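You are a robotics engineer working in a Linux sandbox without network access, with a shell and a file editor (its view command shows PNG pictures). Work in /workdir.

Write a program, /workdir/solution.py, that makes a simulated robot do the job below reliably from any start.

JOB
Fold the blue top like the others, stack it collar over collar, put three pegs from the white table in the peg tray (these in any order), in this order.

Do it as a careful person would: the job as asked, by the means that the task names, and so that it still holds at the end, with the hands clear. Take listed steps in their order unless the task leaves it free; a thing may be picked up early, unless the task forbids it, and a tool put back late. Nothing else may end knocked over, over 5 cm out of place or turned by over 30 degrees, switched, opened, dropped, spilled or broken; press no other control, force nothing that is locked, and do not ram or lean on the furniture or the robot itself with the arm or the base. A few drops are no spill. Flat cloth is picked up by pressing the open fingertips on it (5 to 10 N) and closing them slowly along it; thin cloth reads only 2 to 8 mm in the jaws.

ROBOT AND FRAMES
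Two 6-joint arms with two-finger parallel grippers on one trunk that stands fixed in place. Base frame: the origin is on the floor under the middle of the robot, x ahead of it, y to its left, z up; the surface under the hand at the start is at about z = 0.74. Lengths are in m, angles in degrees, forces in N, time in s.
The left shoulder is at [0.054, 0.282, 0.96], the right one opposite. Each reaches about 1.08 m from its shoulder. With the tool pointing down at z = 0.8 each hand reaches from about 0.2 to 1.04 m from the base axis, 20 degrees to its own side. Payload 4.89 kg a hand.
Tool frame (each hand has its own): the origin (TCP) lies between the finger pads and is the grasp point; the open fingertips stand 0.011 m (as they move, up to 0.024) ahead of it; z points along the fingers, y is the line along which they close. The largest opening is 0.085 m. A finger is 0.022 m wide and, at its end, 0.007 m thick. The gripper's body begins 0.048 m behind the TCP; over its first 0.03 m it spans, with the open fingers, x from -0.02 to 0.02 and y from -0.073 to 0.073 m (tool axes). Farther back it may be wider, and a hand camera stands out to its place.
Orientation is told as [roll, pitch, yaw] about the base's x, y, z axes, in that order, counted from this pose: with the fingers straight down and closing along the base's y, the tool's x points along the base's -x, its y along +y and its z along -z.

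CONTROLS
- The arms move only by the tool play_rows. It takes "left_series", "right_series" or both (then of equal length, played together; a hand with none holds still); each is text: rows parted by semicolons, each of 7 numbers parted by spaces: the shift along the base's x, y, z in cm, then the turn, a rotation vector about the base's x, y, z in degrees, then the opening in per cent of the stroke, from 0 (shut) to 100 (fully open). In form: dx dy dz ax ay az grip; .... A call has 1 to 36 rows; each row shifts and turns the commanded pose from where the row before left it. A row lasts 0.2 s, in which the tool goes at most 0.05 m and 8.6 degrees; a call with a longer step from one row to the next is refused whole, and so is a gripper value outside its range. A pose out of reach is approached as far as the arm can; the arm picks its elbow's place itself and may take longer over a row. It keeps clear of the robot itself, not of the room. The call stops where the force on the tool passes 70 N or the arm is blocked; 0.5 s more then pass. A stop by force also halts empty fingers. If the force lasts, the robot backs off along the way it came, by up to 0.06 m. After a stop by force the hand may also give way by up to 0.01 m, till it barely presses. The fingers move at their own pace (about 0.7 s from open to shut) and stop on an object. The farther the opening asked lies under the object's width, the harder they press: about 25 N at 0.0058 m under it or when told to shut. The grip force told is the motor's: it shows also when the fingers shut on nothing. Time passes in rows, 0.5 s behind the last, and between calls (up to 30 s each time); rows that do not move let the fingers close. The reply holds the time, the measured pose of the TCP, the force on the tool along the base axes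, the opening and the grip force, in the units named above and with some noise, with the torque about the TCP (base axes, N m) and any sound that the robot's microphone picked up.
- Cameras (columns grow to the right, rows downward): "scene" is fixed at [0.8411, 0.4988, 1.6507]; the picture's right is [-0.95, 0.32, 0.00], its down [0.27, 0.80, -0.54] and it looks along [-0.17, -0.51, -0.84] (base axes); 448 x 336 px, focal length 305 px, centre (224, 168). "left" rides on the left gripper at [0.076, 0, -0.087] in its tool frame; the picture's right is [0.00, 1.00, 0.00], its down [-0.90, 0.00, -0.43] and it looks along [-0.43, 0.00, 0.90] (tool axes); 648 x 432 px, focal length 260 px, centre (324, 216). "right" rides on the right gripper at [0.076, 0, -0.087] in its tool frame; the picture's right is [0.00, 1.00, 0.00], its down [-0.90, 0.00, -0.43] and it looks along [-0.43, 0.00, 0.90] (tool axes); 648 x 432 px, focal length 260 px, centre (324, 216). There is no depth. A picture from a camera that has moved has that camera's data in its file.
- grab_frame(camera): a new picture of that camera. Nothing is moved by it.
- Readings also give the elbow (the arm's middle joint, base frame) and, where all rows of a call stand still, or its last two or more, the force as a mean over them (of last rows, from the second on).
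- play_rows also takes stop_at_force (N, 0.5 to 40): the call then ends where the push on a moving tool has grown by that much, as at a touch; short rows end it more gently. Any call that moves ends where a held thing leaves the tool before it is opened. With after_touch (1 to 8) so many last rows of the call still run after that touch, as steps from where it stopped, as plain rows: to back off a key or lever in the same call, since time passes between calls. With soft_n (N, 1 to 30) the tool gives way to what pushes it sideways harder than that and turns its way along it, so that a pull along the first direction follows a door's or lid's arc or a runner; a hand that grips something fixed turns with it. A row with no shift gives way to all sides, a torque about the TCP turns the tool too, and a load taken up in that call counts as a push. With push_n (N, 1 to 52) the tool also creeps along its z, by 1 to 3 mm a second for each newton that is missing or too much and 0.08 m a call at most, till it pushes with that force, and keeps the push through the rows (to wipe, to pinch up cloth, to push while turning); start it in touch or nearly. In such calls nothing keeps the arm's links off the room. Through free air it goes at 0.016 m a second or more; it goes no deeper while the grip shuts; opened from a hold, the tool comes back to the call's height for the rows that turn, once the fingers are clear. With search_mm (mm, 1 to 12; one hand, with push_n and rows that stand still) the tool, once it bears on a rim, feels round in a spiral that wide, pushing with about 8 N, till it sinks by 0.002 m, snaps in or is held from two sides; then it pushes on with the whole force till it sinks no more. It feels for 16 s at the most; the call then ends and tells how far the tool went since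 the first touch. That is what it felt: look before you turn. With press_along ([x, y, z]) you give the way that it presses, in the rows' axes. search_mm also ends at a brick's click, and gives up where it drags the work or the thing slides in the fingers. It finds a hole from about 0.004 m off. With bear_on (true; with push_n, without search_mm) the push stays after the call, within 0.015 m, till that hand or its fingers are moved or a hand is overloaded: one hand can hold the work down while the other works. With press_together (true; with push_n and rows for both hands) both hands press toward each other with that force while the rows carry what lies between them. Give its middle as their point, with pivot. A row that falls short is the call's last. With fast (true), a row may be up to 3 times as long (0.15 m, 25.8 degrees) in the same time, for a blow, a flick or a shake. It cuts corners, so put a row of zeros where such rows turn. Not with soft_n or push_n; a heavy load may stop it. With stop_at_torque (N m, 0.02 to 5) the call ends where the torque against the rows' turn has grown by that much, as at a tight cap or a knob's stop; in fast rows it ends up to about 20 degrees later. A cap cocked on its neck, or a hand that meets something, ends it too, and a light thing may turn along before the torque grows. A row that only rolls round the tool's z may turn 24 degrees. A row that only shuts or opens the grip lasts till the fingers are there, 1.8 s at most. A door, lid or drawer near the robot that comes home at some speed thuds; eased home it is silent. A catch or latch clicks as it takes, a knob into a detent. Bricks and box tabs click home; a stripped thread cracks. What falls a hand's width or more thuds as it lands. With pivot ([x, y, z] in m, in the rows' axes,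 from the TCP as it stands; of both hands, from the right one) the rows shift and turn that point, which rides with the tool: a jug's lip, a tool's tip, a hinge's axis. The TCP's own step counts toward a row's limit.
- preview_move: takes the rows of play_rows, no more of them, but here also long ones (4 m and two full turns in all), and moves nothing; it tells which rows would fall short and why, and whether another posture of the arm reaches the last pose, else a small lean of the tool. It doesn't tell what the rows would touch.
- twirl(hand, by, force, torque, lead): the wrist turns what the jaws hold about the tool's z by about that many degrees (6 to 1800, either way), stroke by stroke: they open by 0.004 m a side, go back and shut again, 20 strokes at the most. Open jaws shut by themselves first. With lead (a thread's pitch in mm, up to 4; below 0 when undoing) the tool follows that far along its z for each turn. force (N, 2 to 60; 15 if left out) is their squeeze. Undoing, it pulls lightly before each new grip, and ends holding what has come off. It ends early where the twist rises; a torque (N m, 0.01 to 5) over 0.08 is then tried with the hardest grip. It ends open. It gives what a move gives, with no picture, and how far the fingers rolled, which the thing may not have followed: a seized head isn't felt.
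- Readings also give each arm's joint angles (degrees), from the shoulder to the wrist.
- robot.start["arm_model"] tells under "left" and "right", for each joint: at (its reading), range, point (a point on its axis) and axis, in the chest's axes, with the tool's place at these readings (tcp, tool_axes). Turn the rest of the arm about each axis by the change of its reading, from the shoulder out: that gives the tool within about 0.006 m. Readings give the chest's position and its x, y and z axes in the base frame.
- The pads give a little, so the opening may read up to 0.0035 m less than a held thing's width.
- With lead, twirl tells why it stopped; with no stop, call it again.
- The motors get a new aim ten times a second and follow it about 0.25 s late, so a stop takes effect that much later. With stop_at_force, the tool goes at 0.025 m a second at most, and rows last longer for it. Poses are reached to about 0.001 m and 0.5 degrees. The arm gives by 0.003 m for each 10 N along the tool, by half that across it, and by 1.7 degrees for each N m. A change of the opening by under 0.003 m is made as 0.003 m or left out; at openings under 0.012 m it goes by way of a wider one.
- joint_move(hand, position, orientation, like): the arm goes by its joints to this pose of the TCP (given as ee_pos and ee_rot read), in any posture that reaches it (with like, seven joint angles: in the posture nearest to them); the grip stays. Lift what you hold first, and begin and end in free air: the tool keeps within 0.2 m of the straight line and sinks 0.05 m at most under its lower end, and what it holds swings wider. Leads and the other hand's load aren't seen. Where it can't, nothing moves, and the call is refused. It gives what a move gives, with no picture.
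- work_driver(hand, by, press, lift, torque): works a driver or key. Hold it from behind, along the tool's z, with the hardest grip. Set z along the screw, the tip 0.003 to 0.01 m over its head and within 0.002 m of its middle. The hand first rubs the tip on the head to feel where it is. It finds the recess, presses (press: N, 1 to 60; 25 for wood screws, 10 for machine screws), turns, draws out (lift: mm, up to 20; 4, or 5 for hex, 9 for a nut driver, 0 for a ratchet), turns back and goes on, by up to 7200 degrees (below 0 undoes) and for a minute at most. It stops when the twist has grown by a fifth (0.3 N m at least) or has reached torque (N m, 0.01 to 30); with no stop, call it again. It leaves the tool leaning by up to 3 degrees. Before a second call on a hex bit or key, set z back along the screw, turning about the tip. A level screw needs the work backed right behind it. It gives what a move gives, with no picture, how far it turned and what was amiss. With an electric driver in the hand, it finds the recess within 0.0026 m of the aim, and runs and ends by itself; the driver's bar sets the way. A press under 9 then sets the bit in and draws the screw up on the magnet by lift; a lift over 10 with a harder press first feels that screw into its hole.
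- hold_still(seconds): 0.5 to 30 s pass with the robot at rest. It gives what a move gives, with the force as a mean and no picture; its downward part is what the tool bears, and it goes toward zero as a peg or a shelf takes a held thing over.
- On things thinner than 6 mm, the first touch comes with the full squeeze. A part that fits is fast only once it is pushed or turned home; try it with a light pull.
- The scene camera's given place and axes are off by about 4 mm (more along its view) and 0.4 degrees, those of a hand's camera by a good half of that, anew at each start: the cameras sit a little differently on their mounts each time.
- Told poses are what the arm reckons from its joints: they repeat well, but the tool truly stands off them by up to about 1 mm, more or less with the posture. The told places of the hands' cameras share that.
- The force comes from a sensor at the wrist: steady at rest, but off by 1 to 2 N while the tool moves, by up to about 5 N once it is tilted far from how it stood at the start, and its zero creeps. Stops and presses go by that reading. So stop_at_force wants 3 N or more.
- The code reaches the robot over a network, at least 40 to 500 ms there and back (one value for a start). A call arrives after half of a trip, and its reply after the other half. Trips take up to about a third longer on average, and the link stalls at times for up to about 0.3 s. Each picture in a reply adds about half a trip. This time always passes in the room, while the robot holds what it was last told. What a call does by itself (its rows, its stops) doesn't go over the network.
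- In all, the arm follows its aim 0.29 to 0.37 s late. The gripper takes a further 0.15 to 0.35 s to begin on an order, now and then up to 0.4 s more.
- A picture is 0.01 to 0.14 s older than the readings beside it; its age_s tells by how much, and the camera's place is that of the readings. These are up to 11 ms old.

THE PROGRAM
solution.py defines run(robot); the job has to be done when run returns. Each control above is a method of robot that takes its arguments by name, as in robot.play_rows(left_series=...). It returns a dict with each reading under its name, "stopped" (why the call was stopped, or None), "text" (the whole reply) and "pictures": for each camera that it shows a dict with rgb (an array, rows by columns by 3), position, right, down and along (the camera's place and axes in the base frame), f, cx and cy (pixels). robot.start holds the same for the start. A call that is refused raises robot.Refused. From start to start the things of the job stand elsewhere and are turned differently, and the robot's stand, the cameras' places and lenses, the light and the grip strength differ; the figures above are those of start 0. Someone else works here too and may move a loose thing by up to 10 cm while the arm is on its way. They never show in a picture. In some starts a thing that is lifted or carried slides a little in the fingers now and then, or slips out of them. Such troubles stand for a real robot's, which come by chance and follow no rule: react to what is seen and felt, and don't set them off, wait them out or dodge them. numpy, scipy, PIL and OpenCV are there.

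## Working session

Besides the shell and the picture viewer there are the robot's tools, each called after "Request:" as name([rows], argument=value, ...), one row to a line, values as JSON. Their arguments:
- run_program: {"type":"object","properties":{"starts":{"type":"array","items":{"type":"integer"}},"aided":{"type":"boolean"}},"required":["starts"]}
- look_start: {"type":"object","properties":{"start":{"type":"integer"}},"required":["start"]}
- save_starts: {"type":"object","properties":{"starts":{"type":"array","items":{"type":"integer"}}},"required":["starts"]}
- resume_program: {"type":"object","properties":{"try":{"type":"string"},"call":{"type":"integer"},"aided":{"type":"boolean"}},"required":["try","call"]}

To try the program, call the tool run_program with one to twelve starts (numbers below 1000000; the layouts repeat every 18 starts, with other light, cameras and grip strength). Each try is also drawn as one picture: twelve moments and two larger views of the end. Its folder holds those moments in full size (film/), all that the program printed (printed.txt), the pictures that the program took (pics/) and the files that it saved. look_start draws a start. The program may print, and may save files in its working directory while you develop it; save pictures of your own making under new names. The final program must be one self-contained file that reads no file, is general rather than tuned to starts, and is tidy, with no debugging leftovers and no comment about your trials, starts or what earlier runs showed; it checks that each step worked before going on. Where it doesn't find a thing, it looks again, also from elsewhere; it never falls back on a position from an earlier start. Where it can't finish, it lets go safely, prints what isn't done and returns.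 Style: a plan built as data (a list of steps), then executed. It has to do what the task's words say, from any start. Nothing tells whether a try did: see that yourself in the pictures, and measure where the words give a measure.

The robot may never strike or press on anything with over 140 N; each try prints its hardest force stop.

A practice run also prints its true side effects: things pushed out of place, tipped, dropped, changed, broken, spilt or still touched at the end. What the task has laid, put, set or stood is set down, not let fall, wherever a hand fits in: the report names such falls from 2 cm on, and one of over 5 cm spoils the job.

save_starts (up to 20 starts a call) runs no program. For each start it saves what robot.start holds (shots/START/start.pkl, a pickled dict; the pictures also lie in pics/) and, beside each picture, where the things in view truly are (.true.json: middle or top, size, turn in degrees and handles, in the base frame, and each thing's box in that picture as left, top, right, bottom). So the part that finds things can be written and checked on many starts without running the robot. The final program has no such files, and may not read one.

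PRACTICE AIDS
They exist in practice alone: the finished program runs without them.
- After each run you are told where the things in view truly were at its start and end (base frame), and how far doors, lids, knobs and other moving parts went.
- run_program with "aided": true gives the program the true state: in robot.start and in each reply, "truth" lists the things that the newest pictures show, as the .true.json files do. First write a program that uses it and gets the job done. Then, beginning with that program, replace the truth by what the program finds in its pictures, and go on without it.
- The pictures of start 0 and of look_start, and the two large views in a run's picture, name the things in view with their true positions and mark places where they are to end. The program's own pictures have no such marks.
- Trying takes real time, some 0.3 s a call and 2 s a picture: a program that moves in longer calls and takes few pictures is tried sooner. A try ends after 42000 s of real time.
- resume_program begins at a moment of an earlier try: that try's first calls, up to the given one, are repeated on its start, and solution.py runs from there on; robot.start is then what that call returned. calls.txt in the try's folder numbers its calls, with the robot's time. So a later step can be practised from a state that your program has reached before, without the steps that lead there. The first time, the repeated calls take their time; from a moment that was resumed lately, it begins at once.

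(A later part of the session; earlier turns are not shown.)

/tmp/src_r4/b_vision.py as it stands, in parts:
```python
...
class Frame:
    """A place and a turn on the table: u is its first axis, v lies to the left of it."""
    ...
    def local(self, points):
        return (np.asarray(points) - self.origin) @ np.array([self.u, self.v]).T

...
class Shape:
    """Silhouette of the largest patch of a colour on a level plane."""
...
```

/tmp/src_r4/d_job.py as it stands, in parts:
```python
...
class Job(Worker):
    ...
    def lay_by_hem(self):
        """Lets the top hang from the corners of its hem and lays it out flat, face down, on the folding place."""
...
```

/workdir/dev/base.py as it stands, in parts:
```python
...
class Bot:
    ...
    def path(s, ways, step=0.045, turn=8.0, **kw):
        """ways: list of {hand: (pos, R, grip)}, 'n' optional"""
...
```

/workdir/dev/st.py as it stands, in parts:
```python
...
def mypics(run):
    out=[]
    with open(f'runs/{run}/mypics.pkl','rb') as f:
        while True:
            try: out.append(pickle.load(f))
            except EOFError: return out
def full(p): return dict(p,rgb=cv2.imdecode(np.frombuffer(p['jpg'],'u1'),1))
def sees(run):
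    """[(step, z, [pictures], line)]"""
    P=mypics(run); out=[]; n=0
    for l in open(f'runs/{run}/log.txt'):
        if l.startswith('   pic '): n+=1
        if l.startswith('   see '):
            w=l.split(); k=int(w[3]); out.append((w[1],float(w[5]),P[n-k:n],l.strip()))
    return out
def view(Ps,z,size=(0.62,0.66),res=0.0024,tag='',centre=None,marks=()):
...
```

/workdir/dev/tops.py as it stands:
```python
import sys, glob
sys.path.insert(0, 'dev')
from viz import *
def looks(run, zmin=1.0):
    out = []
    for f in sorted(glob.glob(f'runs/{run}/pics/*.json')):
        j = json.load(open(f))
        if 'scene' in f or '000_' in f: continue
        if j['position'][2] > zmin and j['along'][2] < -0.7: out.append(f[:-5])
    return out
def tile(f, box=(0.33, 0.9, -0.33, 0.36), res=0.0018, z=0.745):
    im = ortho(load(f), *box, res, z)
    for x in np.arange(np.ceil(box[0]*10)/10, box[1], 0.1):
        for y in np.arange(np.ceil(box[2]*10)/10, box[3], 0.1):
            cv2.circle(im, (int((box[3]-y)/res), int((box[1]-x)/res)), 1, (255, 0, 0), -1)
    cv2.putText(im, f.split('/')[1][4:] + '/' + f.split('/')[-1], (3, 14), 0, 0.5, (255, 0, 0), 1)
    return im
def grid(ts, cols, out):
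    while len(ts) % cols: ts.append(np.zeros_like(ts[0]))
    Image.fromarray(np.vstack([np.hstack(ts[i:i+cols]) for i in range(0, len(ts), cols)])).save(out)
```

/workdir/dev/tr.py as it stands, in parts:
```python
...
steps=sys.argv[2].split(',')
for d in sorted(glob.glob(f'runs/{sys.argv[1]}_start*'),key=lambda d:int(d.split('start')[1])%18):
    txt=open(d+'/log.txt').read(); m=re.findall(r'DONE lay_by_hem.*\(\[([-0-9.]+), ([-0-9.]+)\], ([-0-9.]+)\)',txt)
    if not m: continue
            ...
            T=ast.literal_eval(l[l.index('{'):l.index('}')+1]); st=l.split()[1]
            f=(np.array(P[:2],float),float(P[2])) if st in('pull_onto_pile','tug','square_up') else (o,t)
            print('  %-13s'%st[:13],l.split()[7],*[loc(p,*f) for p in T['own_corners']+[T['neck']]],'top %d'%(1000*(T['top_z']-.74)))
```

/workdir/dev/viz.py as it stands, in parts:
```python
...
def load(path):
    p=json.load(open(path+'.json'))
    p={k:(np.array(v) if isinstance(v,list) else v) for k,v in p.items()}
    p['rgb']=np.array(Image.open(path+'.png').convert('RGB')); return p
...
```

View /tmp/a.png

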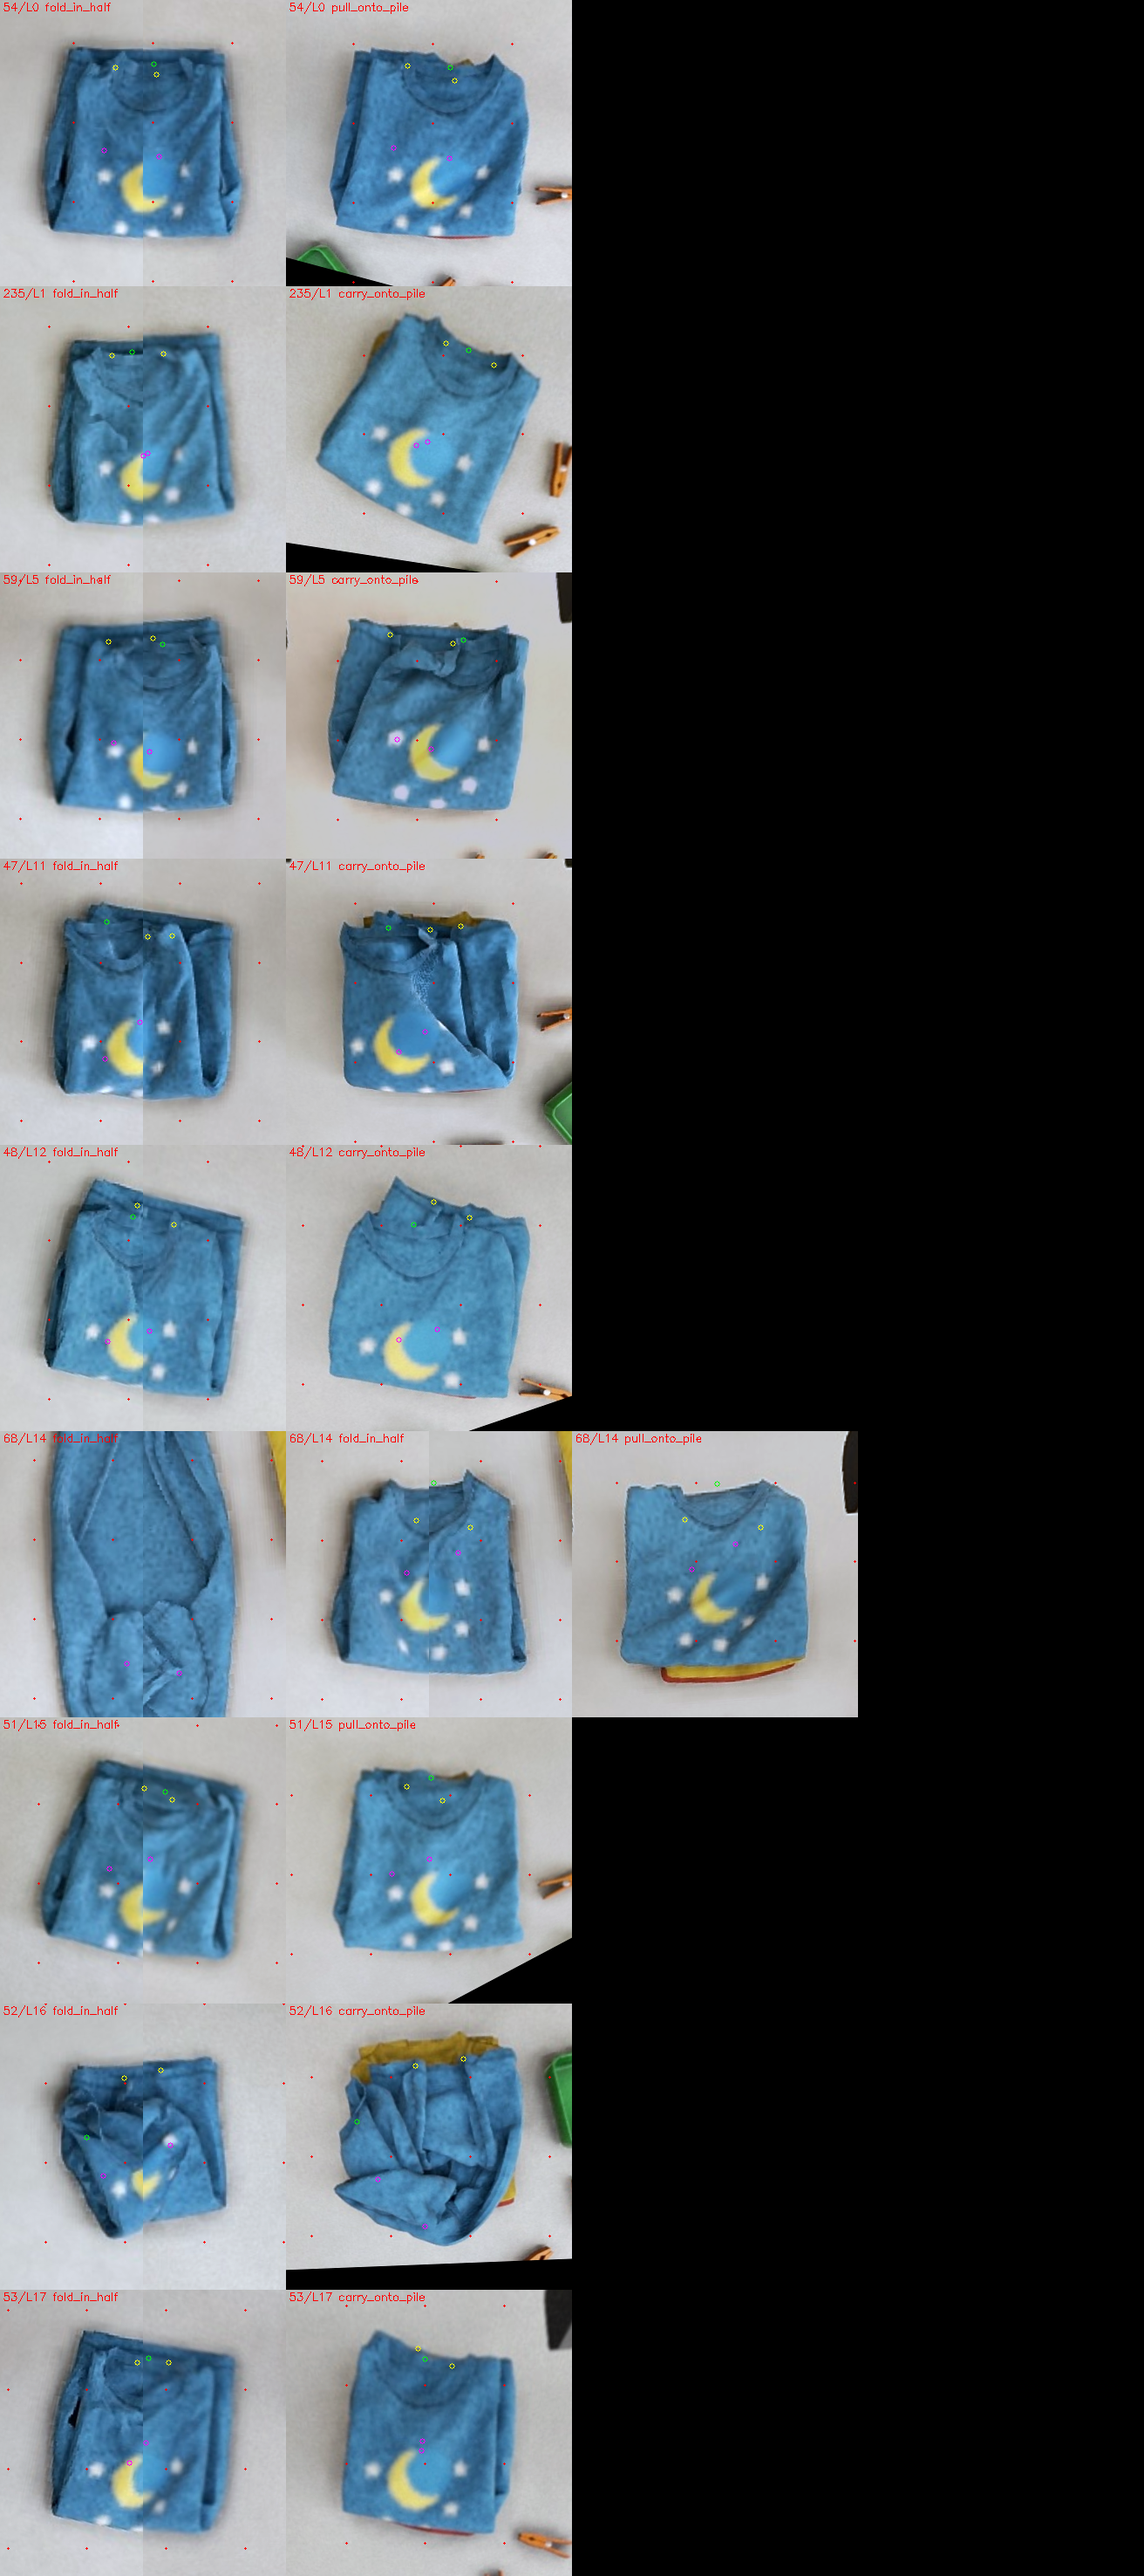

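```bash
cd /workdir; python3 dev/st.py 017 54,235,59,47,48,68,51,52,53 lay_by_hem,fold_hems,fold_sleeves 6 0.0024 0.58,0.6; sed -i "s/if st in('pull_onto_pile',/if st in('carry_onto_pile','pull_onto_pile',/" dev/tr.py; python3 dev/tr.py 017 lay_by_hem,fold_hems,fold_sleeves,fold_in_half,carry_onto_pile,pull_onto_pile; for s in 54 235 59 47 48 68 51 52 53; do echo == $s; grep -h 'note\|DONE fold_in_half\|DONE.*onto\|AGAIN' runs/017_start$s/log.txt | cut -c1-220; done
```

```text
== 017_start54 0 [0.096, 0.07, 0.045, 0, 0, 0, 0.85, 0.9, 0]
  lay_by_hem    0.177 ( 479  168  2) ( 478 -165  5) ( 131 -195  1) ( 138  175  1) (   9    0  2) top 30
  fold_hems     0.140 ( 464   53 17) ( 456   -8 14) ( 150 -190  1) ( 147  168  1) (  16    0  2) top 31
  fold_sleeves  0.097 ( 460   49 17) ( 454   -7 13) ( 146  -17 24) ( 145   45 18) (  16    0  2) top 47
  fold_in_half  0.053 ( 367   43 11) ( 359   -7  8) ( 255  -14  9) ( 261   55  5) ( 372   -4  9) top 36
  pull_onto_pil 0.051 (  96   36 51) (  81  -24 60) ( -16  -23 48) (  -7   47 46) (  98  -17 61) top 80
== 017_start235 1 [0.096, 0.07, 0.045, 0.065, 0.01, 1.3, 0, 0, 1]
  lay_by_hem    0.174 ( 476  160  3) ( 477 -167 11) ( 137 -200  1) ( 134  196  1) (  11   -2  2) top 26
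  fold_hems     0.135 ( 465   56 17) ( 471  -42 16) ( 163 -191  1) ( 160  193  1) (  19    0  2) top 28
  fold_sleeves  0.092 ( 463   43 19) ( 467  -22 18) ( 170   -6 18) ( 163  -14 38) (  18    1  2) top 42
  fold_in_half  0.048 ( 476   42 17) ( 479  -21 16) ( 350    0 14) ( 353   -4  5) ( 480   17 16) top 43
  carry_onto_pi 0.048 (  99   16 54) (  95  -49 60) ( -34    3 53) ( -24   -8 46) ( 101  -13 53) top 84
== 017_start59 5 [0.096, 0.07, 0.04, 0.06, 0.01, 1.3, 0, 0, 1]
  lay_by_hem    0.174 ( 473  167  2) ( 480 -179  2) ( 145 -206  1) ( 134  203  8) (   8    5  2) top 29
  fold_hems     0.138 ( 463   58 19) ( 462  -10 19) ( 167 -198  1) ( 153  199  8) (  14    4  2) top 29
  fold_sleeves  0.094 ( 460   53 18) ( 461   -7 16) ( 164   -4 18) ( 158    8 30) (  15    4  2) top 49
  fold_in_half  0.052 ( 373   75 12) ( 380   19 12) ( 237   18 18) ( 246   63  8) ( 372    7 17) top 41
  carry_onto_pi 0.052 (  91   42 56) (  79  -37 50) ( -53   -6 47) ( -40   35 51) (  83  -50 57) top 83
== 017_start47 11 [0.096, 0.07, 0.048, 0.07, 0.0, 1.3, 0, 0, 1]
  lay_by_hem    0.177 ( 480  169  2) ( 482 -165  4) ( 134 -200  1) ( 126  194  7) (  12   -1  2) top 29
  fold_hems     0.136 ( 460   24 21) ( 464  -24 18) ( 158 -192  1) ( 146  193  7) (  20    0  2) top 30
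  fold_sleeves  0.086 ( 454   12 10) ( 461  -14 15) ( 157  -31 15) ( 144   10 24) (  19    0  2) top 39
  fold_in_half  0.049 ( 344  -33  9) ( 350  -64 13) ( 237  -37 17) ( 185    0 16) ( 357   19 16) top 44
  carry_onto_pi 0.046 (  84    3 63) (  90  -35 62) ( -43    9 66) ( -69   41 62) (  86   56 67) top 95
== 017_start48 12 [0.096, 0.07, 0.055, 0.075, 0.02, 1.5, 0, 0, 1]
  lay_by_hem    0.172 ( 475  165  2) ( 474 -161 11) ( 142 -185  3) ( 136  183  1) (   7    5  2) top 38
  fold_hems     0.133 ( 466   53 20) ( 461  -14 16) ( 166 -178  2) ( 149  178  1) (  19    1  2) top 41
  fold_sleeves  0.104 ( 464   48 18) ( 454   -4  9) ( 171 -165  6) ( 143   27 26) (  17    0  2) top 40
  fold_sleeves  0.097 ( 464   48 18) ( 454   -4  9) ( 165  -25 28) ( 143   26 26) (  17    0  2) top 42
  fold_in_half  0.053 ( 473   47 14) ( 462   -4  8) ( 324   -8  7) ( 298   39 18) ( 458   48 14) top 43
  carry_onto_pi 0.053 ( 117   22 52) ( 108  -25 55) ( -37  -21 46) ( -62   23 55) (  82   40 57) top 82
== 017_start68 14 [0.096, 0.07, 0.045, 0, 0, 0, 0.83, 0.88, 0]
  lay_by_hem    0.169 ( 481  166  2) ( 472 -165  8) ( 117 -250  1) ( 104  262 12) (  35    0 -35) top 28
  fold_hems     0.134 ( 465   42 19) ( 451  -40 22) ( 151 -237  1) ( 128  255 12) (  29   -1 -24) top 30
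  fold_sleeves  0.092 ( 461   27 13) ( 450  -36 26) ( 149   14 15) ( 133  -49 26) (  36   -1 -29) top 34
  fold_in_half  0.092 ( 461   27 13) ( 450  -37 26) ( 150   19 16) ( 137  -46 20) (  40   -9 -29) top 33
  fold_in_half  0.050 ( 331   14  9) ( 321  -52 19) ( 265   28  9) ( 289  -36 10) ( 378   -6  2) top 40
  pull_onto_pil 0.050 (  89   55 50) (  67  -38 61) (  26   54 51) (  51   -4 49) ( 129    9 40) top 81
== 017_start51 15 [0.096, 0.07, 0.048, 0, 0, 0, 0.86, 0.92, 0]
  lay_by_hem    0.176 ( 474  162  8) ( 472 -161  8) ( 112 -194  1) ( 118  170  1) (   8    0  2) top 33
  fold_hems     0.136 ( 462   44 18) ( 454   -9 16) ( 132 -198  1) ( 140  165  1) (  15    2  2) top 34
  fold_sleeves  0.095 ( 460   35 17) ( 450    0 10) ( 136   -6 15) ( 141   32 35) (  16    4  2) top 44
  fold_in_half  0.050 ( 447   35 16) ( 444   -2  8) ( 364    2  5) ( 338   49  5) ( 451    8 16) top 49
  pull_onto_pil 0.047 (  86   30 56) (  71  -15 59) (  -2   -2 46) ( -23   44 46) ( 100    0 55) top 77
== 017_start52 16 [0.096, 0.07, 0.045, 0.06, 0.01, 1.5, 0, 0, 1]
  lay_by_hem    0.169 ( 470  165  2) ( 479 -167 12) ( 145 -206  1) ( 138  190  2) (   7    0  2) top 40
  fold_hems     0.130 ( 466   52 12) ( 477  -55 20) ( 172 -195  1) ( 161  189  2) (  16    2  2) top 39
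  fold_sleeves  0.079 ( 465   25 22) ( 477  -21 14) ( 161  -41 23) ( 159   45 10) (  15    2  2) top 48
  fold_in_half  0.038 ( 501    0 20) ( 513  -44 16) ( 419  -60  8) ( 377   22 36) ( 424   44 49) top 70
  carry_onto_pi 0.044 (  72   20 69) (  75  -40 59) (-129   28 97) ( -64   82 54) (  10  100 77) top 108
== 017_start53 17 [0.096, 0.07, 0.045, 0.065, 0.02, 1.5, 0, 0, 1]
  lay_by_hem    0.176 ( 477  172  9) ( 476 -157  9) ( 102 -199  1) ( 145  211  1) (   6    3  2) top 37
  fold_hems     0.137 ( 460   36 17) ( 462  -12 14) ( 128 -197  1) ( 159  206  1) (  13    2  2) top 38
  fold_sleeves  0.088 ( 454   26 13) ( 461   -9  9) ( 133  -16  9) ( 146   -6 42) (  14    3  2) top 42
  fold_in_half  0.049 ( 378   16  8) ( 385  -22  8) ( 280  -12 24) ( 252    4  4) ( 386    3  8) top 40
  carry_onto_pi 0.044 ( 101   23 56) (  86  -22 60) ( -12   -1 67) ( -24   -2 46) (  90   12 64) top 80
== 54
   note share 0.752
   note strip [0.602, 0.012] -0.886 hem 0.49 start 0.053 overhang -0.002 back 0.115
DONE fold_in_half the folded top measures 0.233 by 0.237 m ([0.876, 0.013], -0.8) [0.233, 0.237]
DONE pull_onto_pile the folded top measures 0.224 by 0.234 m ([0.873, -0.497], -3.8) [0.224, 0.234]
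== 235
   note share 0.792
   note strip [0.387, -0.017] 0.028 hem 0.489 start 0.056 overhang -0.039 back 0
DONE fold_in_half  ([0.77, -0.015], 2.9) [0.229, 0.218]
   note carry 0.059 0.173 0.168 10
DONE carry_onto_pile  ([0.712, -0.383], -26.1) [0.231, 0.218]
== 59
   note share 0.771
   note strip [0.548, 0.139] -2.925 hem 0.485 start 0.049 overhang 0.0 back 0.105
DONE fold_in_half  ([0.829, 0.148], 2.8) [0.234, 0.229]
   note carry 0.068 0.185 0.164 9
DONE carry_onto_pile the folded top measures 0.225 by 0.236 m ([0.931, -0.213], -2.6) [0.225, 0.236]
== 47
   note share 0.792
   note strip [0.591, 0.09] -3.77 hem 0.491 start 0.057 overhang 0.005 back 0.125
DONE fold_in_half  ([0.848, 0.045], -3.6) [0.231, 0.216]
   note carry 0.052 0.167 0.164 10
DONE carry_onto_pile the folded top measures 0.214 by 0.218 m ([0.873, -0.295], -0.0) [0.214, 0.218]
== 48
   note share 0.75
AGAIN a sleeve still sticks out
   note strip [0.369, 0.343] -10.99 hem 0.487 start 0.053 overhang -0.017 back 0
DONE fold_in_half  ([0.737, 0.276], -11.9) [0.239, 0.229]
   note carry 0.054 0.173 0.168 10
DONE carry_onto_pile the folded top measures 0.241 by 0.230 m ([0.714, -0.06], -9.9) [0.241, 0.23]
== 68
   note share 0.891
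   note strip [0.594, 0.054] 2.377 hem 0.486 start 0.06 overhang 0.058 back 0.135
DONE fold_in_half  ([0.85, 0.071], 5.2) [0.238, 0.229]
DONE pull_onto_pile  ([0.983, -0.224], 1.0) [0.221, 0.227]
== 51
   note share 0.785
   note strip [0.379, 0.455] -15.403 hem 0.485 start 0.058 overhang -0.083 back 0.02
DONE fold_in_half the folded top measures 0.226 by 0.234 m ([0.729, 0.363], -10.4) [0.226, 0.234]
DONE pull_onto_pile  ([0.618, 0.026], -0.0) [0.22, 0.224]
== 52
   note share 0.736
   note strip [0.405, 0.11] -0.872 hem 0.487 start 0.106 overhang -0.001 back 0
DONE fold_in_half the folded top measures 0.204 by 0.197 m ([0.824, 0.077], 4.8) [0.204, 0.197]
   note carry 0.051 0.153 0.164 10
DONE carry_onto_pile  ([0.716, -0.249], -4.8) [0.235, 0.218]
== 53
   note share 0.808
   note strip [0.558, 0.18] -9.596 hem 0.486 start 0.054 overhang -0.006 back 0.1
DONE fold_in_half  ([0.843, 0.129], -10.3) [0.233, 0.216]
   note carry 0.061 0.178 0.164 9
DONE carry_onto_pile  ([0.935, -0.206], -6.8) [0.222, 0.205]
```

View /tmp/a.png

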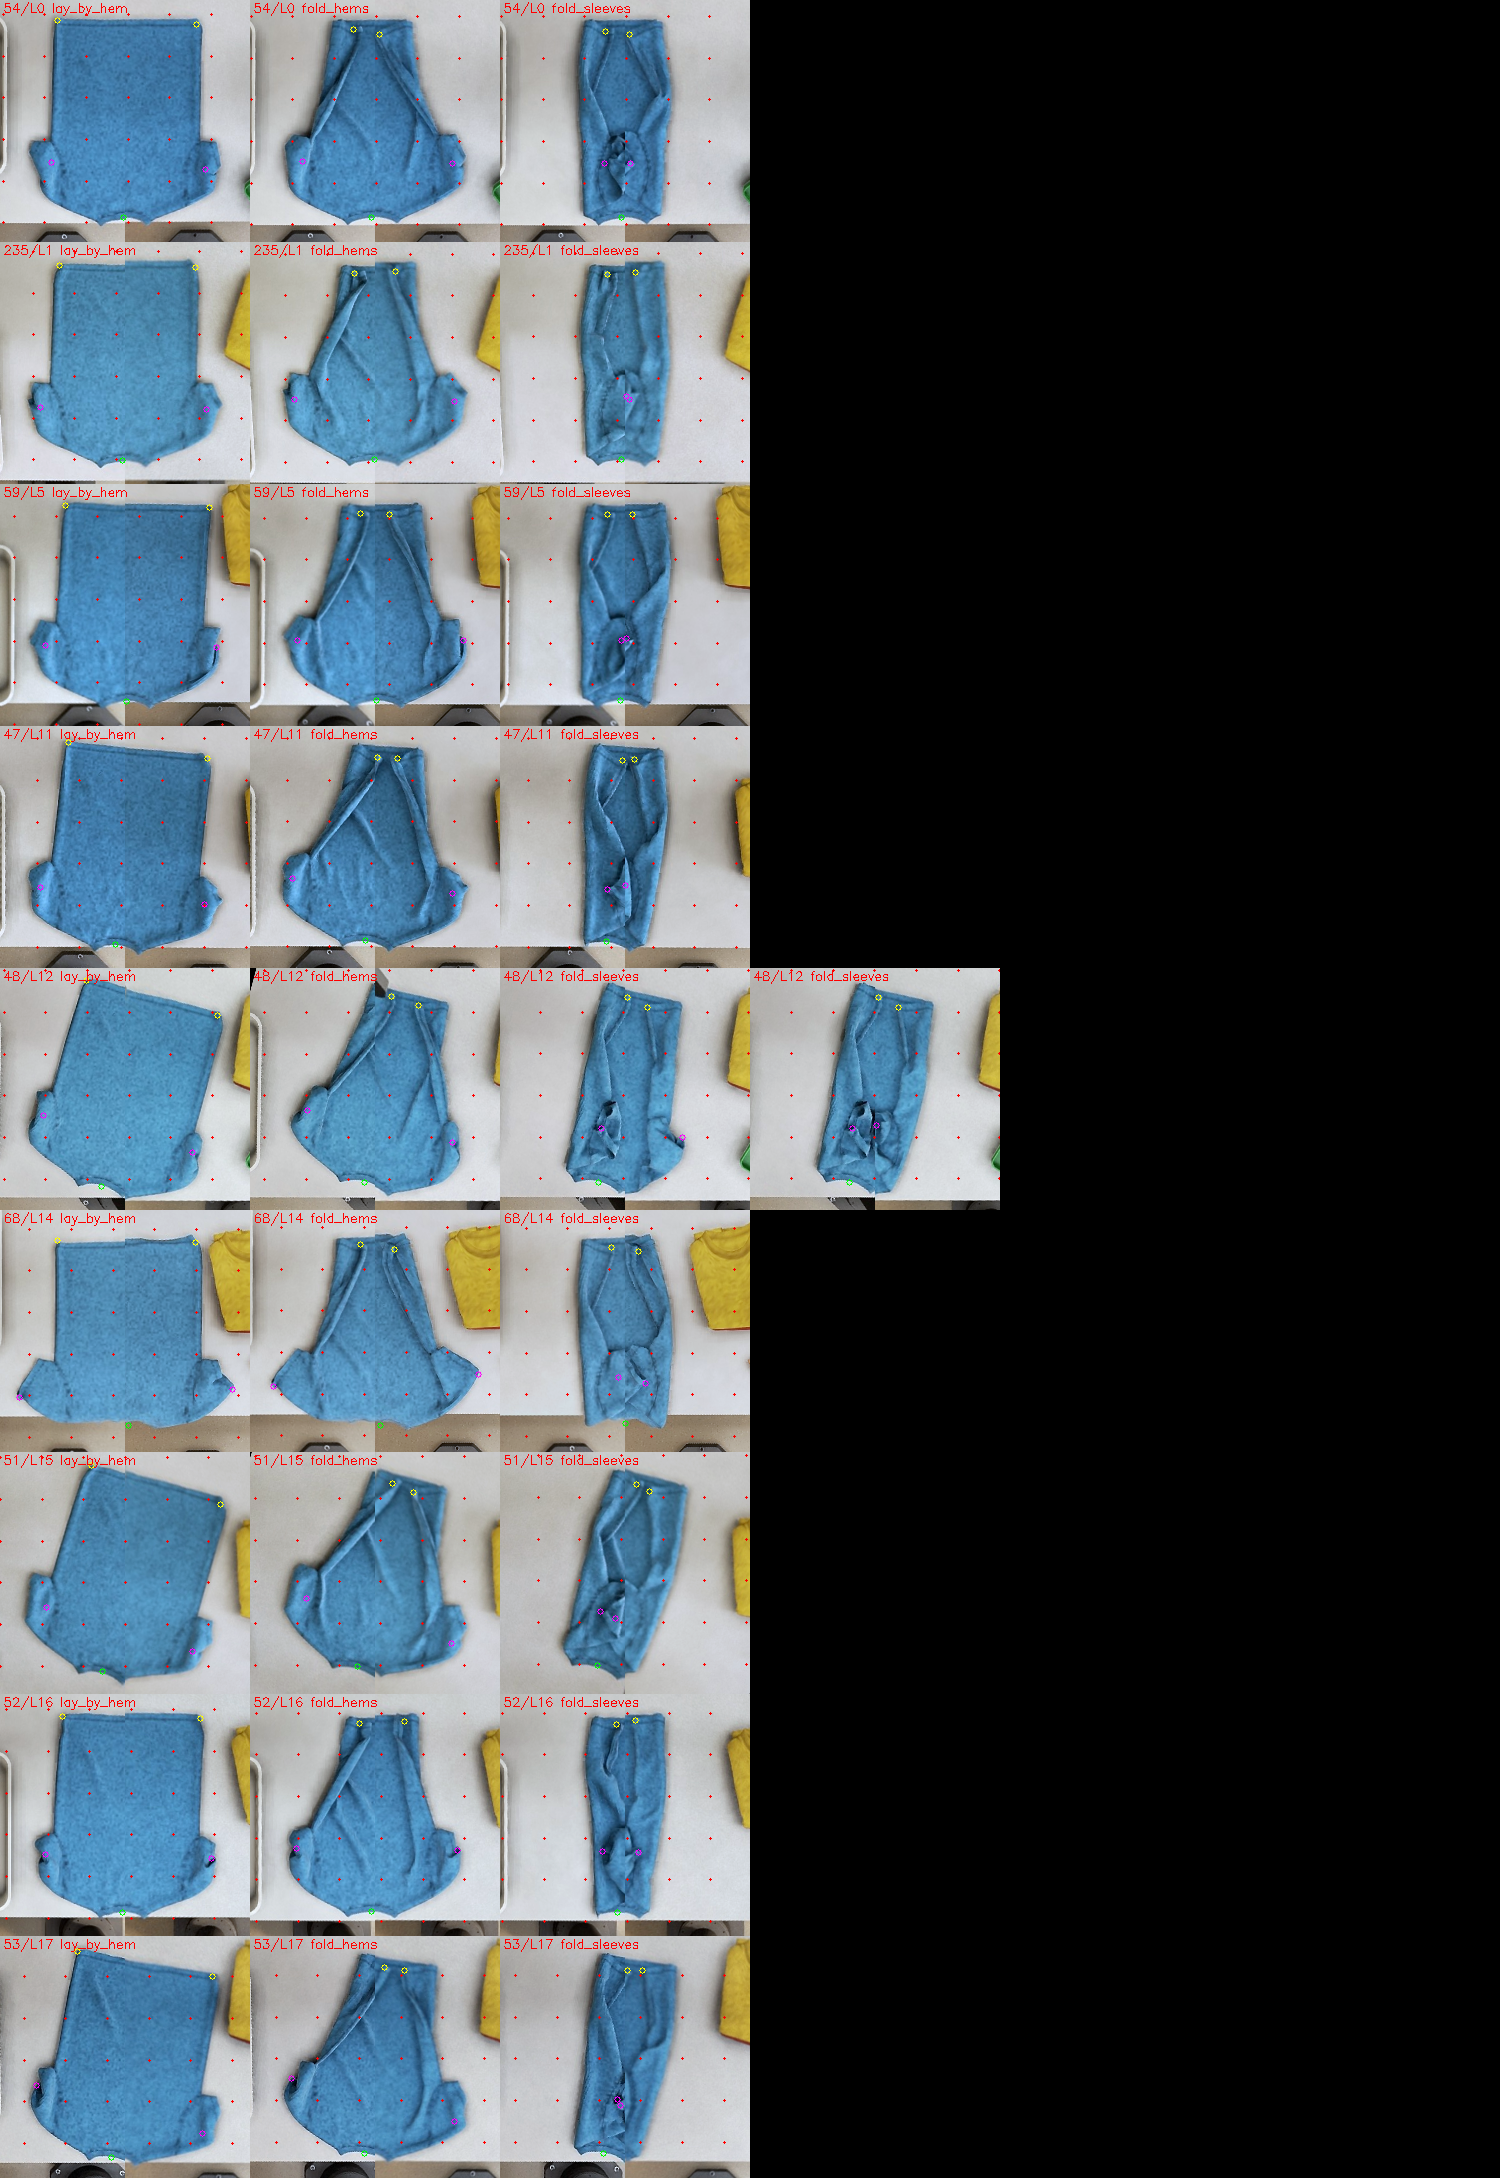

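```bash
cd /workdir; grep -h 'see carry_onto\|see pull_onto' runs/017_start{54,235,51}/log.txt | cut -c1-620; ls runs/017_start64; tail -8 runs/017_start64/calls.txt | cut -c1-700; cat dev/mock.py
```

```text
   see pull_onto_pile n 1 z 0.793 area 0.051 marks 276 whole True {'centre': [0.866, -0.5, 0.794], 'corners': [[0.998, -0.399, 0.786], [0.776, -0.378, 0.799], [0.762, -0.599, 0.787], [0.959, -0.613, 0.787]], 'own_corners': [[0.973, -0.468, 0.791], [0.954, -0.528, 0.8], [0.856, -0.521, 0.788], [0.869, -0.451, 0.786]], 'neck': [0.971, -0.522, 0.801], 'lies_open': 0.29, 'top_z': 0.821} [([0.879, -0.497, 0.771], -92.0), ([0.877, -0.507, 0.75], -94.0)]
   see carry_onto_pile n 1 z 0.793 area 0.048 marks 333 whole True {'centre': [0.702, -0.381, 0.794], 'corners': [[0.856, -0.351, 0.786], [0.67, -0.239, 0.794], [0.564, -0.438, 0.798], [0.772, -0.518, 0.785]], 'own_corners': [[0.815, -0.403, 0.794], [0.787, -0.463, 0.8], [0.686, -0.365, 0.793], [0.691, -0.38, 0.786]], 'neck': [0.806, -0.431, 0.793], 'lies_open': 0.28, 'top_z': 0.825} [([0.72, -0.38, 0.771], -111.0), ([0.715, -0.385, 0.75], -113.0)]
   see pull_onto_pile n 1 z 0.793 area 0.047 marks 278 whole True {'centre': [0.609, 0.025, 0.794], 'corners': [[0.717, -0.073, 0.795], [0.735, 0.121, 0.786], [0.508, 0.135, 0.8], [0.516, -0.088, 0.789]], 'own_corners': [[0.711, 0.055, 0.796], [0.694, 0.01, 0.799], [0.62, 0.026, 0.786], [0.601, 0.073, 0.786]], 'neck': [0.723, 0.024, 0.795], 'lies_open': 0.28, 'top_z': 0.818} [([0.626, 0.034, 0.771], -91.0), ([0.623, 0.024, 0.75], -93.0)]
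calls.txt
film
film.png
log.txt
mypics.pkl
pics
printed.txt
solution.py
49 140.8 s grab_frame
50 141.1 s grab_frame
51 146.9 s play_rows
52 148.4 s play_rows
53 151.7 s play_rows
54 154.7 s play_rows
55 159.0 s play_rows
56 162.2 s play_rows
"""Offline stand-in: checks row limits, reach and arm-to-arm clearance, draws a fake top for the cameras."""
import sys, pickle, json, math, numpy as np, cv2
from scipy.spatial.transform import Rotation as Rot
sys.path.insert(0, '/workdir/dev')
import base
def caps(h, p, R):
    k = base.ik(h, p, R)
    if 'q' not in k: return k, []
    s = base.SIDE[h]; a = math.radians(-s*k['q'][0]); fw = np.array([math.cos(a), math.sin(a), 0]); lat = np.array([-math.sin(a), math.cos(a), 0])*s
    S = np.array([0.06, 0.42*s, 0.96]); q2 = math.radians(k['q'][1]); E = S + 0.425*(fw*math.sin(q2) + np.array([0, 0, math.cos(q2)])); F = k['W1'] + lat*0.127
    z = R[:, 2]; cam = p + R @ [0.076, 0, -0.087]
    return k, [('finger', p + z*0.015, p - z*0.04, 0.015), ('hand', p - z*0.08, k['W'] - z*0.03, 0.045), ('knuckle', p - z*0.055 + R[:, 1]*0.045, p - z*0.055 - R[:, 1]*0.045, 0.02), ('cam', cam, cam, 0.027), ('w2', k['W'], k['W1'], 0.045), ('w1', k['W1'], F, 0.045),
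               ('fore', F, E, 0.045), ('upper', S - lat*0.137, E - lat*0.137, 0.06)]
def segd(a, b):
    t = np.linspace(0, 1, 9)[:, None]; P = a[1] + (a[2]-a[1])*t; Q = b[1] + (b[2]-b[1])*t
    return np.linalg.norm(P[:, None]-Q[None], axis=2).min() - a[3] - b[3]
class Mock:
    class Refused(Exception): pass
    def __init__(s, i, draw):
        s.start = pickle.load(open(f'/workdir/shots/{i}/start.pkl', 'rb')); s.draw = draw
        th = {}
        for c in ('left', 'right', 'scene'):
            for t in json.load(open(f'/workdir/shots/{i}/pics/000_{c}.true.json'))['things']: th[(t['name'], str(t.get('centre')))] = t
        s.start['truth'] = list(th.values()); s.s = {k: v for k, v in s.start.items() if k != 'pictures'}; s.s['stopped'] = None; s.n = 0
        s.P = {h: (np.array(s.s[h+'_ee_pos']), Rot.from_euler('xyz', s.s[h+'_ee_rot'], degrees=True).as_matrix() @ base.R0) for h in base.SIDE}
    def play_rows(s, **kw):
        s.n += 1; rows = {h: np.array([[float(x) for x in r.split()] for r in kw[h+'_series'].split(';')]) for h in base.SIDE if h+'_series' in kw}
        N = {len(r) for r in rows.values()}; assert len(N) == 1; N = N.pop(); assert N <= 36; bad = {}
        for i in range(N):
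            for h in rows:
                r = rows[h][i]; assert np.linalg.norm(r[:3]) <= 5 and np.linalg.norm(r[3:6]) <= 8.6 and 0 <= r[6] <= 100, r
                s.P[h] = (s.P[h][0] + r[:3]/100, Rot.from_rotvec(r[3:6], degrees=True).as_matrix() @ s.P[h][1])
            C = {}
            for h in base.SIDE:
                k, C[h] = caps(h, *s.P[h])
                if 'q' not in k or k['q'][2] > 158 or abs(k['q'][5]) > 170 or not 12 < k['q'][4] < 168 or k['q'][1] < -90 or not -60 < k['q'][3] < 268: bad['ik'+h] = (i, s.P[h][0].round(3), k.get('q'), round(k['D'], 3))
                for c in C[h][1:]:
                    if min(c[1][2], c[2][2]) - c[3] < 0.75 and c[1][0] > 0.3: bad['low'+h+c[0]] = (i, round(min(c[1][2], c[2][2]) - c[3], 3))
            if C['left'] and C['right']:
                d = min((segd(a, b), a[0], b[0]) for a in C['left'] for b in C['right'])
                if d[0] < min(0.035, bad.get('near', (1,))[0]): bad['near'] = (round(d[0], 3), d[1], d[2], i, s.P['left'][0].round(2), s.P['right'][0].round(2))
        if bad: print('   BAD call', s.n, bad)
        for h in rows:
            s.s[h+'_ee_pos'] = s.P[h][0].round(4).tolist(); s.s[h+'_ee_rot'] = Rot.from_matrix(s.P[h][1] @ base.R0).as_euler('xyz', degrees=True).round(1).tolist()
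            s.s[h+'_grip_width'] = max(0.003, rows[h][-1, 6]*0.00085)
        s.s['t'] += N*0.2 + 0.6
        return dict(s.s)
    def grab_frame(s, camera):
        pic = dict(s.start['pictures'][camera])
        if camera != 'scene':
            p, R = s.P[camera]; pic.update(position=p + R @ [0.076, 0, -0.087], right=R[:, 1], down=R @ [-0.903, 0, -0.43], along=R @ [-0.43, 0, 0.903])
            im = np.full((432, 648, 3), 200, 'u1')
            for poly, z, col in s.draw(s, camera):
                u, v, d = base.project(pic, np.c_[poly, np.full(len(poly), z)]); cv2.fillPoly(im, [np.int32(np.c_[u, v]*8 - 4)], col, cv2.LINE_AA, 3)
            pic['rgb'] = im
        return dict(s.s, pictures={camera: pic})
```

```bash
cd /workdir; cat > /tmp/p.py <<'E'
import sys; sys.path.insert(0,'/workdir/dev'); sys.path.insert(0,'/workdir')
from st import *
ts=[]
for run,c in (('017_start54',(0.879,-0.497)),('017_start51',(0.626,0.034)),('017_start59',(0.948,-0.204))):
    P=mypics(run); ps=[p for p in P if p['step'] in('pull_onto_pile','carry_onto_pile')]
    for p in ps[:2]: ts.append(view([p],0.781,(0.32,0.3),0.0007,run,centre=np.array(c)))
h,w=ts[0].shape[:2]; grid([cv2.resize(t,(w,h)) for t in ts[::2]+ts[1::2]],3,'/tmp/a.png')
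E
python3 /tmp/p.py; python3 - <<'E'
import json
for t in json.load(open('/workdir/shots/3/pics/000_scene.true.json'))['things']:
    if 'pyjama' in t['name']: print(t)
E
```

```text
{'name': 'blue pyjama top', 'centre': [0.483, 0.48, 0.771], 'corners': [[0.584, 0.571, 0.774], [0.453, 0.585, 0.755], [0.375, 0.391, 0.749], [0.517, 0.385, 0.755]], 'top_z': 0.826, 'own_corners': [[0.413, 0.386, 0.746], [0.523, 0.462, 0.746], [0.492, 0.471, 0.75], [0.387, 0.455, 0.745]], 'lies_open': 0.21, 'neck': [0.509, 0.543, 0.748], 'box': [97, 230, 200, 294]}
{'name': 'folded pyjama top', 'centre': [0.569, -0.218, 0.771], 'size': [0.215, 0.244, 0.021], 'yaw': -77.0, 'tilt': 0, 'foot_top_z': [0.761, 0.781], 'box': [220, 114, 283, 147]}
{'name': 'folded pyjama top', 'centre': [0.572, -0.219, 0.75], 'size': [0.215, 0.244, 0.021], 'yaw': -80.0, 'tilt': 0, 'foot_top_z': [0.738, 0.762], 'box': [222, 135, 284, 152]}
```

View /tmp/a.png

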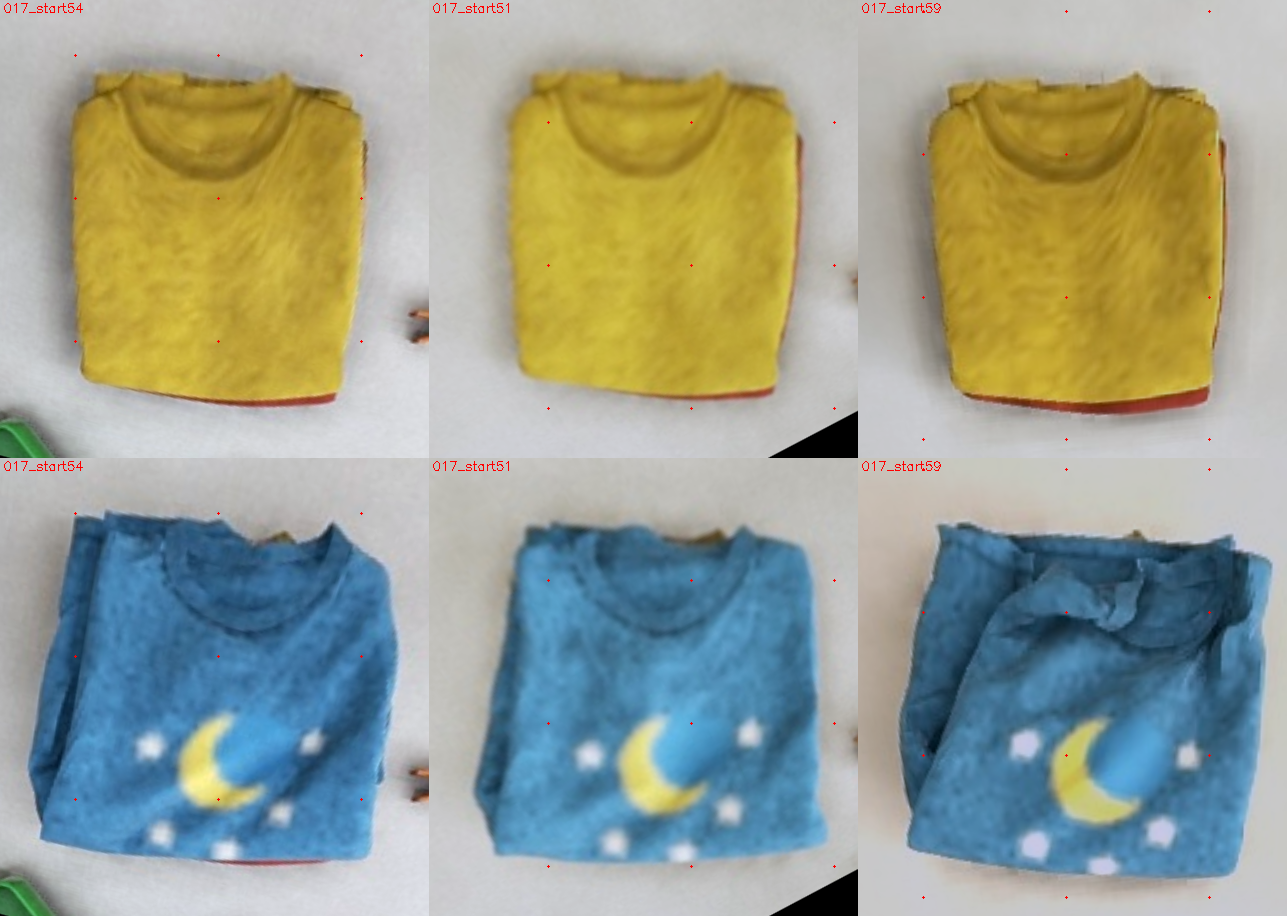

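```bash
cd /workdir; cat > dev/prof.py <<'E'
"""prof.py run step: half widths (mm, left/right) along the frame fitted after lay_by_hem"""
import sys; sys.path.insert(0,'/workdir/dev'); sys.path.insert(0,'/workdir')
from st import *
A=(0.05,0.1,0.15,0.2,0.25,0.3,0.35,0.4,0.46); print(' '*34,*['%7.2f'%a for a in A])
for d in sorted(glob.glob(f'runs/{sys.argv[1]}_start*'),key=lambda d:int(d.split('start')[1])%18):
    txt=open(d+'/log.txt').read(); m=re.findall(r'DONE lay_by_hem.*\(\[([-0-9.]+), ([-0-9.]+)\], ([-0-9.]+)\)',txt)
    if not m or not glob.glob(d+'/mypics.pkl'): continue
    F=S.Frame(np.array(m[-1][:2],float),float(m[-1][2])); L=txt.splitlines()
    for st,z,P,l in sees(d[5:]):
        if st not in sys.argv[2].split(','): continue
        i=L.index('   '+l); j=max(k for k in range(i) if L[k].startswith(('STEP','   see')))
        mv=[x for x in L[j:i] if x.startswith('   mv') and re.search(r'w0.00',x)]
        held={h:(F.local([float(x),float(y)])*1000).round().astype(int).tolist() for h,x,y in re.findall(r'\| (.) \[([-0-9.]+), ([-0-9.]+)',mv[0])} if mv else ''
        s=S.Shape([full(p) for p in P],S.blue,0.755); a,b=F.local(s.rim).T
        print('%-14s L%-2d %-14s'%(d[5:],int(d.split('start')[1])%18,st),*['%3d/%3d'%(1000*b[abs(a-x)<0.008].max(initial=0),-1000*b[abs(a-x)<0.008].min(initial=0)) for x in A],held,re.findall(r'w(0.\d+)',mv[0]) if mv else '')
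E
python3 dev/prof.py 017 fold_hems,fold_sleeves;  python3 dev/prof.py 016 fold_sleeves; grep -h -A12 '^VARIANTS' dev/r3.py; grep NAMES dev/r3.py | head -1
```

```text
                                      0.05    0.10    0.15    0.20    0.25    0.30    0.35    0.40    0.46
017_start54    L0  fold_hems      165/150 202/213 207/216 206/211 145/146 132/125 124/108 117/ 99 110/ 89 {'l': [446, 147], 'r': [446, -145]} ['0.0025', '0.0040']
017_start54    L0  fold_sleeves    97/ 97 100/ 99 101/100 104/103 109/110 111/113 114/110 113/101 106/ 89 {'l': [161, 177], 'r': [160, -187]} ['0.0040', '0.0055']
017_start235   L1  fold_hems      137/138 206/201 215/212 210/211 155/140 134/119 111/100 100/ 97  93/ 92 {'l': [437, 142], 'r': [439, -142]} ['0.0036', '0.0045']
017_start235   L1  fold_sleeves    91/ 90  94/ 95  97/100  98/105 105/110 108/107 109/102 102/ 97  93/ 92 {'l': [161, 184], 'r': [162, -182]} ['0.0045', '0.0048']
017_start59    L5  fold_hems      167/145 212/197 226/206 213/188 147/132 139/114 127/111 114/101 109/ 93 {'l': [445, 144], 'r': [445, -148]} ['0.0024', '0.0029']
017_start59    L5  fold_sleeves   105/ 73 104/ 81 106/ 87 110/ 92 116/102 113/102 117/105 115/101 109/ 93 {'l': [160, 200], 'r': [155, -171]} ['0.0044', '0.0048']
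017_start47    L11 fold_hems      156/146 210/212 214/220 210/210 146/143 126/121 112/109 102/ 99  93/ 90 {'l': [446, 147], 'r': [447, -145]} ['0.0036', '0.0023']
017_start47    L11 fold_sleeves    61/ 98  65/104  69/107  75/109  83/112  91/112  94/111  96/101  93/ 90 {'l': [160, 184], 'r': [160, -189]} ['0.0061', '0.0040']
017_start48    L12 fold_hems      149/156 208/197 199/202 184/184 143/144 133/127 124/103 114/ 94 110/ 89 {'l': [436, 142], 'r': [438, -148]} ['0.0032', '0.0032']
017_start48    L12 fold_sleeves    91/125  94/166  96/176 100/129 105/123 106/114 107/103 111/ 96 111/ 88 {'l': [153, 160], 'r': [154, -163]} ['0.0044', '0.0056']
017_start48    L12 fold_sleeves    91/108  94/115  96/118 100/119 105/118 106/114 108/103 112/ 96 111/ 89 {'r': [151, -143]} ['0.0052']
017_start68    L14 fold_hems      161/144 228/207 258/235 221/198 149/132 134/121 119/108 109/ 94 102/ 79 {'l': [446, 140], 'r': [446, -146]} ['0.0028', '0.0031']
017_start68    L14 fold_sleeves    97/100 102/107 104/109 107/116 111/117 110/113 111/108 109/ 94 102/ 79 {'l': [151, 218], 'r': [157, -205]} ['0.0031', '0.0036']
017_start51    L15 fold_hems      156/139 211/208 211/218 213/217 147/143 129/120 116/106 106/ 97 103/ 89 {'l': [439, 145], 'r': [445, -148]} ['0.0028', '0.0040']
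017_start51    L15 fold_sleeves   100/ 93  99/100 103/106 105/108 108/113 107/110 110/106 108/ 98 103/ 89 {'l': [160, 180], 'r': [158, -185]} ['0.0040', '0.0040']
017_start52    L16 fold_hems      148/133 200/189 206/203 206/189 150/135 126/117 107/101  99/ 96  90/ 92 {'l': [438, 134], 'r': [438, -144]} ['0.0032', '0.0032']
017_start52    L16 fold_sleeves    64/ 77  66/ 75  70/ 87  75/ 91  81/ 98  89/101  95/101  97/ 94  91/ 92 {'l': [160, 166], 'r': [157, -172]} ['0.0072', '0.0049']
017_start53    L17 fold_hems      162/140 212/208 216/218 195/210 150/140 136/121 121/106 111/100 103/ 94 {'l': [446, 144], 'r': [445, -146]} ['0.0029', '0.0029']
017_start53    L17 fold_sleeves    82/ 87  82/ 92  85/ 97  88/104  93/107  99/108  99/107 102/101 100/ 94 {'l': [150, 180], 'r': [157, -182]} ['0.0047', '0.0047']
                                      0.05    0.10    0.15    0.20    0.25    0.30    0.35    0.40    0.46
016_start36    L0  fold_sleeves    92/139  92/177  94/178  96/144 100/130 102/118 102/108 100/ 96  94/ 81 {'l': [160, 180], 'r': [157, -159]} ['0.0043', '0.0065']
016_start20    L2  fold_sleeves   100/ 84 100/ 90 102/ 98 101/106 104/109 109/108 106/105 104/ 98  98/ 95 {'l': [146, 178], 'r': [140, -177]} ['0.0039', '0.0037']
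016_start21    L3  fold_sleeves    80/ 91  86/ 93  89/ 96  93/100 100/107  98/111  97/109  93/104  89/ 96 {'l': [158, 164], 'r': [163, -174]} ['0.0060', '0.0036']
016_start40    L4  fold_sleeves    87/ 76  92/ 80  94/ 80  97/ 82 102/ 89 102/ 93 108/ 92 106/ 89  97/ 79 {'l': [144, 170], 'r': [145, -162]} ['0.0044', '0.0048']
016_start41    L5  fold_sleeves    81/ 92  85/ 98  88/101  92/105 101/108 101/108 102/108 100/ 99  91/ 91 {'l': [145, 179], 'r': [147, -167]} ['0.0053', '0.0040']
016_start26    L8  fold_sleeves    99/ 93  98/ 98 101/102 101/105 110/109 111/106 114/104 112/ 99 105/ 93 {'l': [175, 188], 'r': [173, -175]} ['0.0036', '0.0036']
016_start27    L9  fold_sleeves    88/ 88  90/ 91  92/ 89  97/ 95 102/ 97 108/ 96 111/ 93 108/ 86 102/ 83 {'l': [141, 172], 'r': [148, -186]} ['0.0044', '0.0044']
016_start29    L11 fold_sleeves    80/101  81/106  83/109  90/114  96/116  99/114  98/111  99/104  92/ 95 {'l': [157, 186], 'r': [158, -183]} ['0.0043', '0.0048']
016_start31    L13 fold_sleeves    92/ 92  93/ 96  94/ 98  94/102  99/104 100/105 100/106 101/108  92/103 {'l': [159, 168], 'r': [156, -178]} ['0.0070', '0.0039']
016_start50    L14 fold_sleeves   103/ 94 103/ 94 105/100 106/107 108/107 108/110 109/106 105/ 99  95/ 89 {'l': [158, 182], 'r': [151, -193]} ['0.0037', '0.0031']
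VARIANTS = {
    0: (.096, .096, .16, .07, .052, 0, .92, .022, 0),
    2: (.096, .096, .145, .05, .045, 0, .90, .022, 0),
    3: (.096, .093, .16, .09, .085, -0.01, .92, .022, 0),
    4: (.096, .096, .145, .11, .052, 0, .94, .022, 0),
    6: (.093, .093, .16, .05, .052, -0.01, .92, .022, 0.02),
    8: (.096, .096, .175, .07, .045, 0, .90, .022, 0),
    9: (.093, .096, .145, .09, .052, 0, .92, .022, 0),
    11: (.096, .093, .16, .11, .085, -0.01, .90, .022, 0),
    13: (.096, .096, .16, .05, .085, 0, .94, .022, 0),
    14: (.096, .096, .16, .07, .052, 0, .92, .022, 0),
    5: (.093, .093, .145, .09, .045, -0.01, .94, .022, 0.02),
    10: (.096, .096, .175, .11, .045, 0, .92, .022, 0)}
NAMES = 'hem_line sleeve_line sleeve_a roll short grip_a drag_z drop veer'.split()
```

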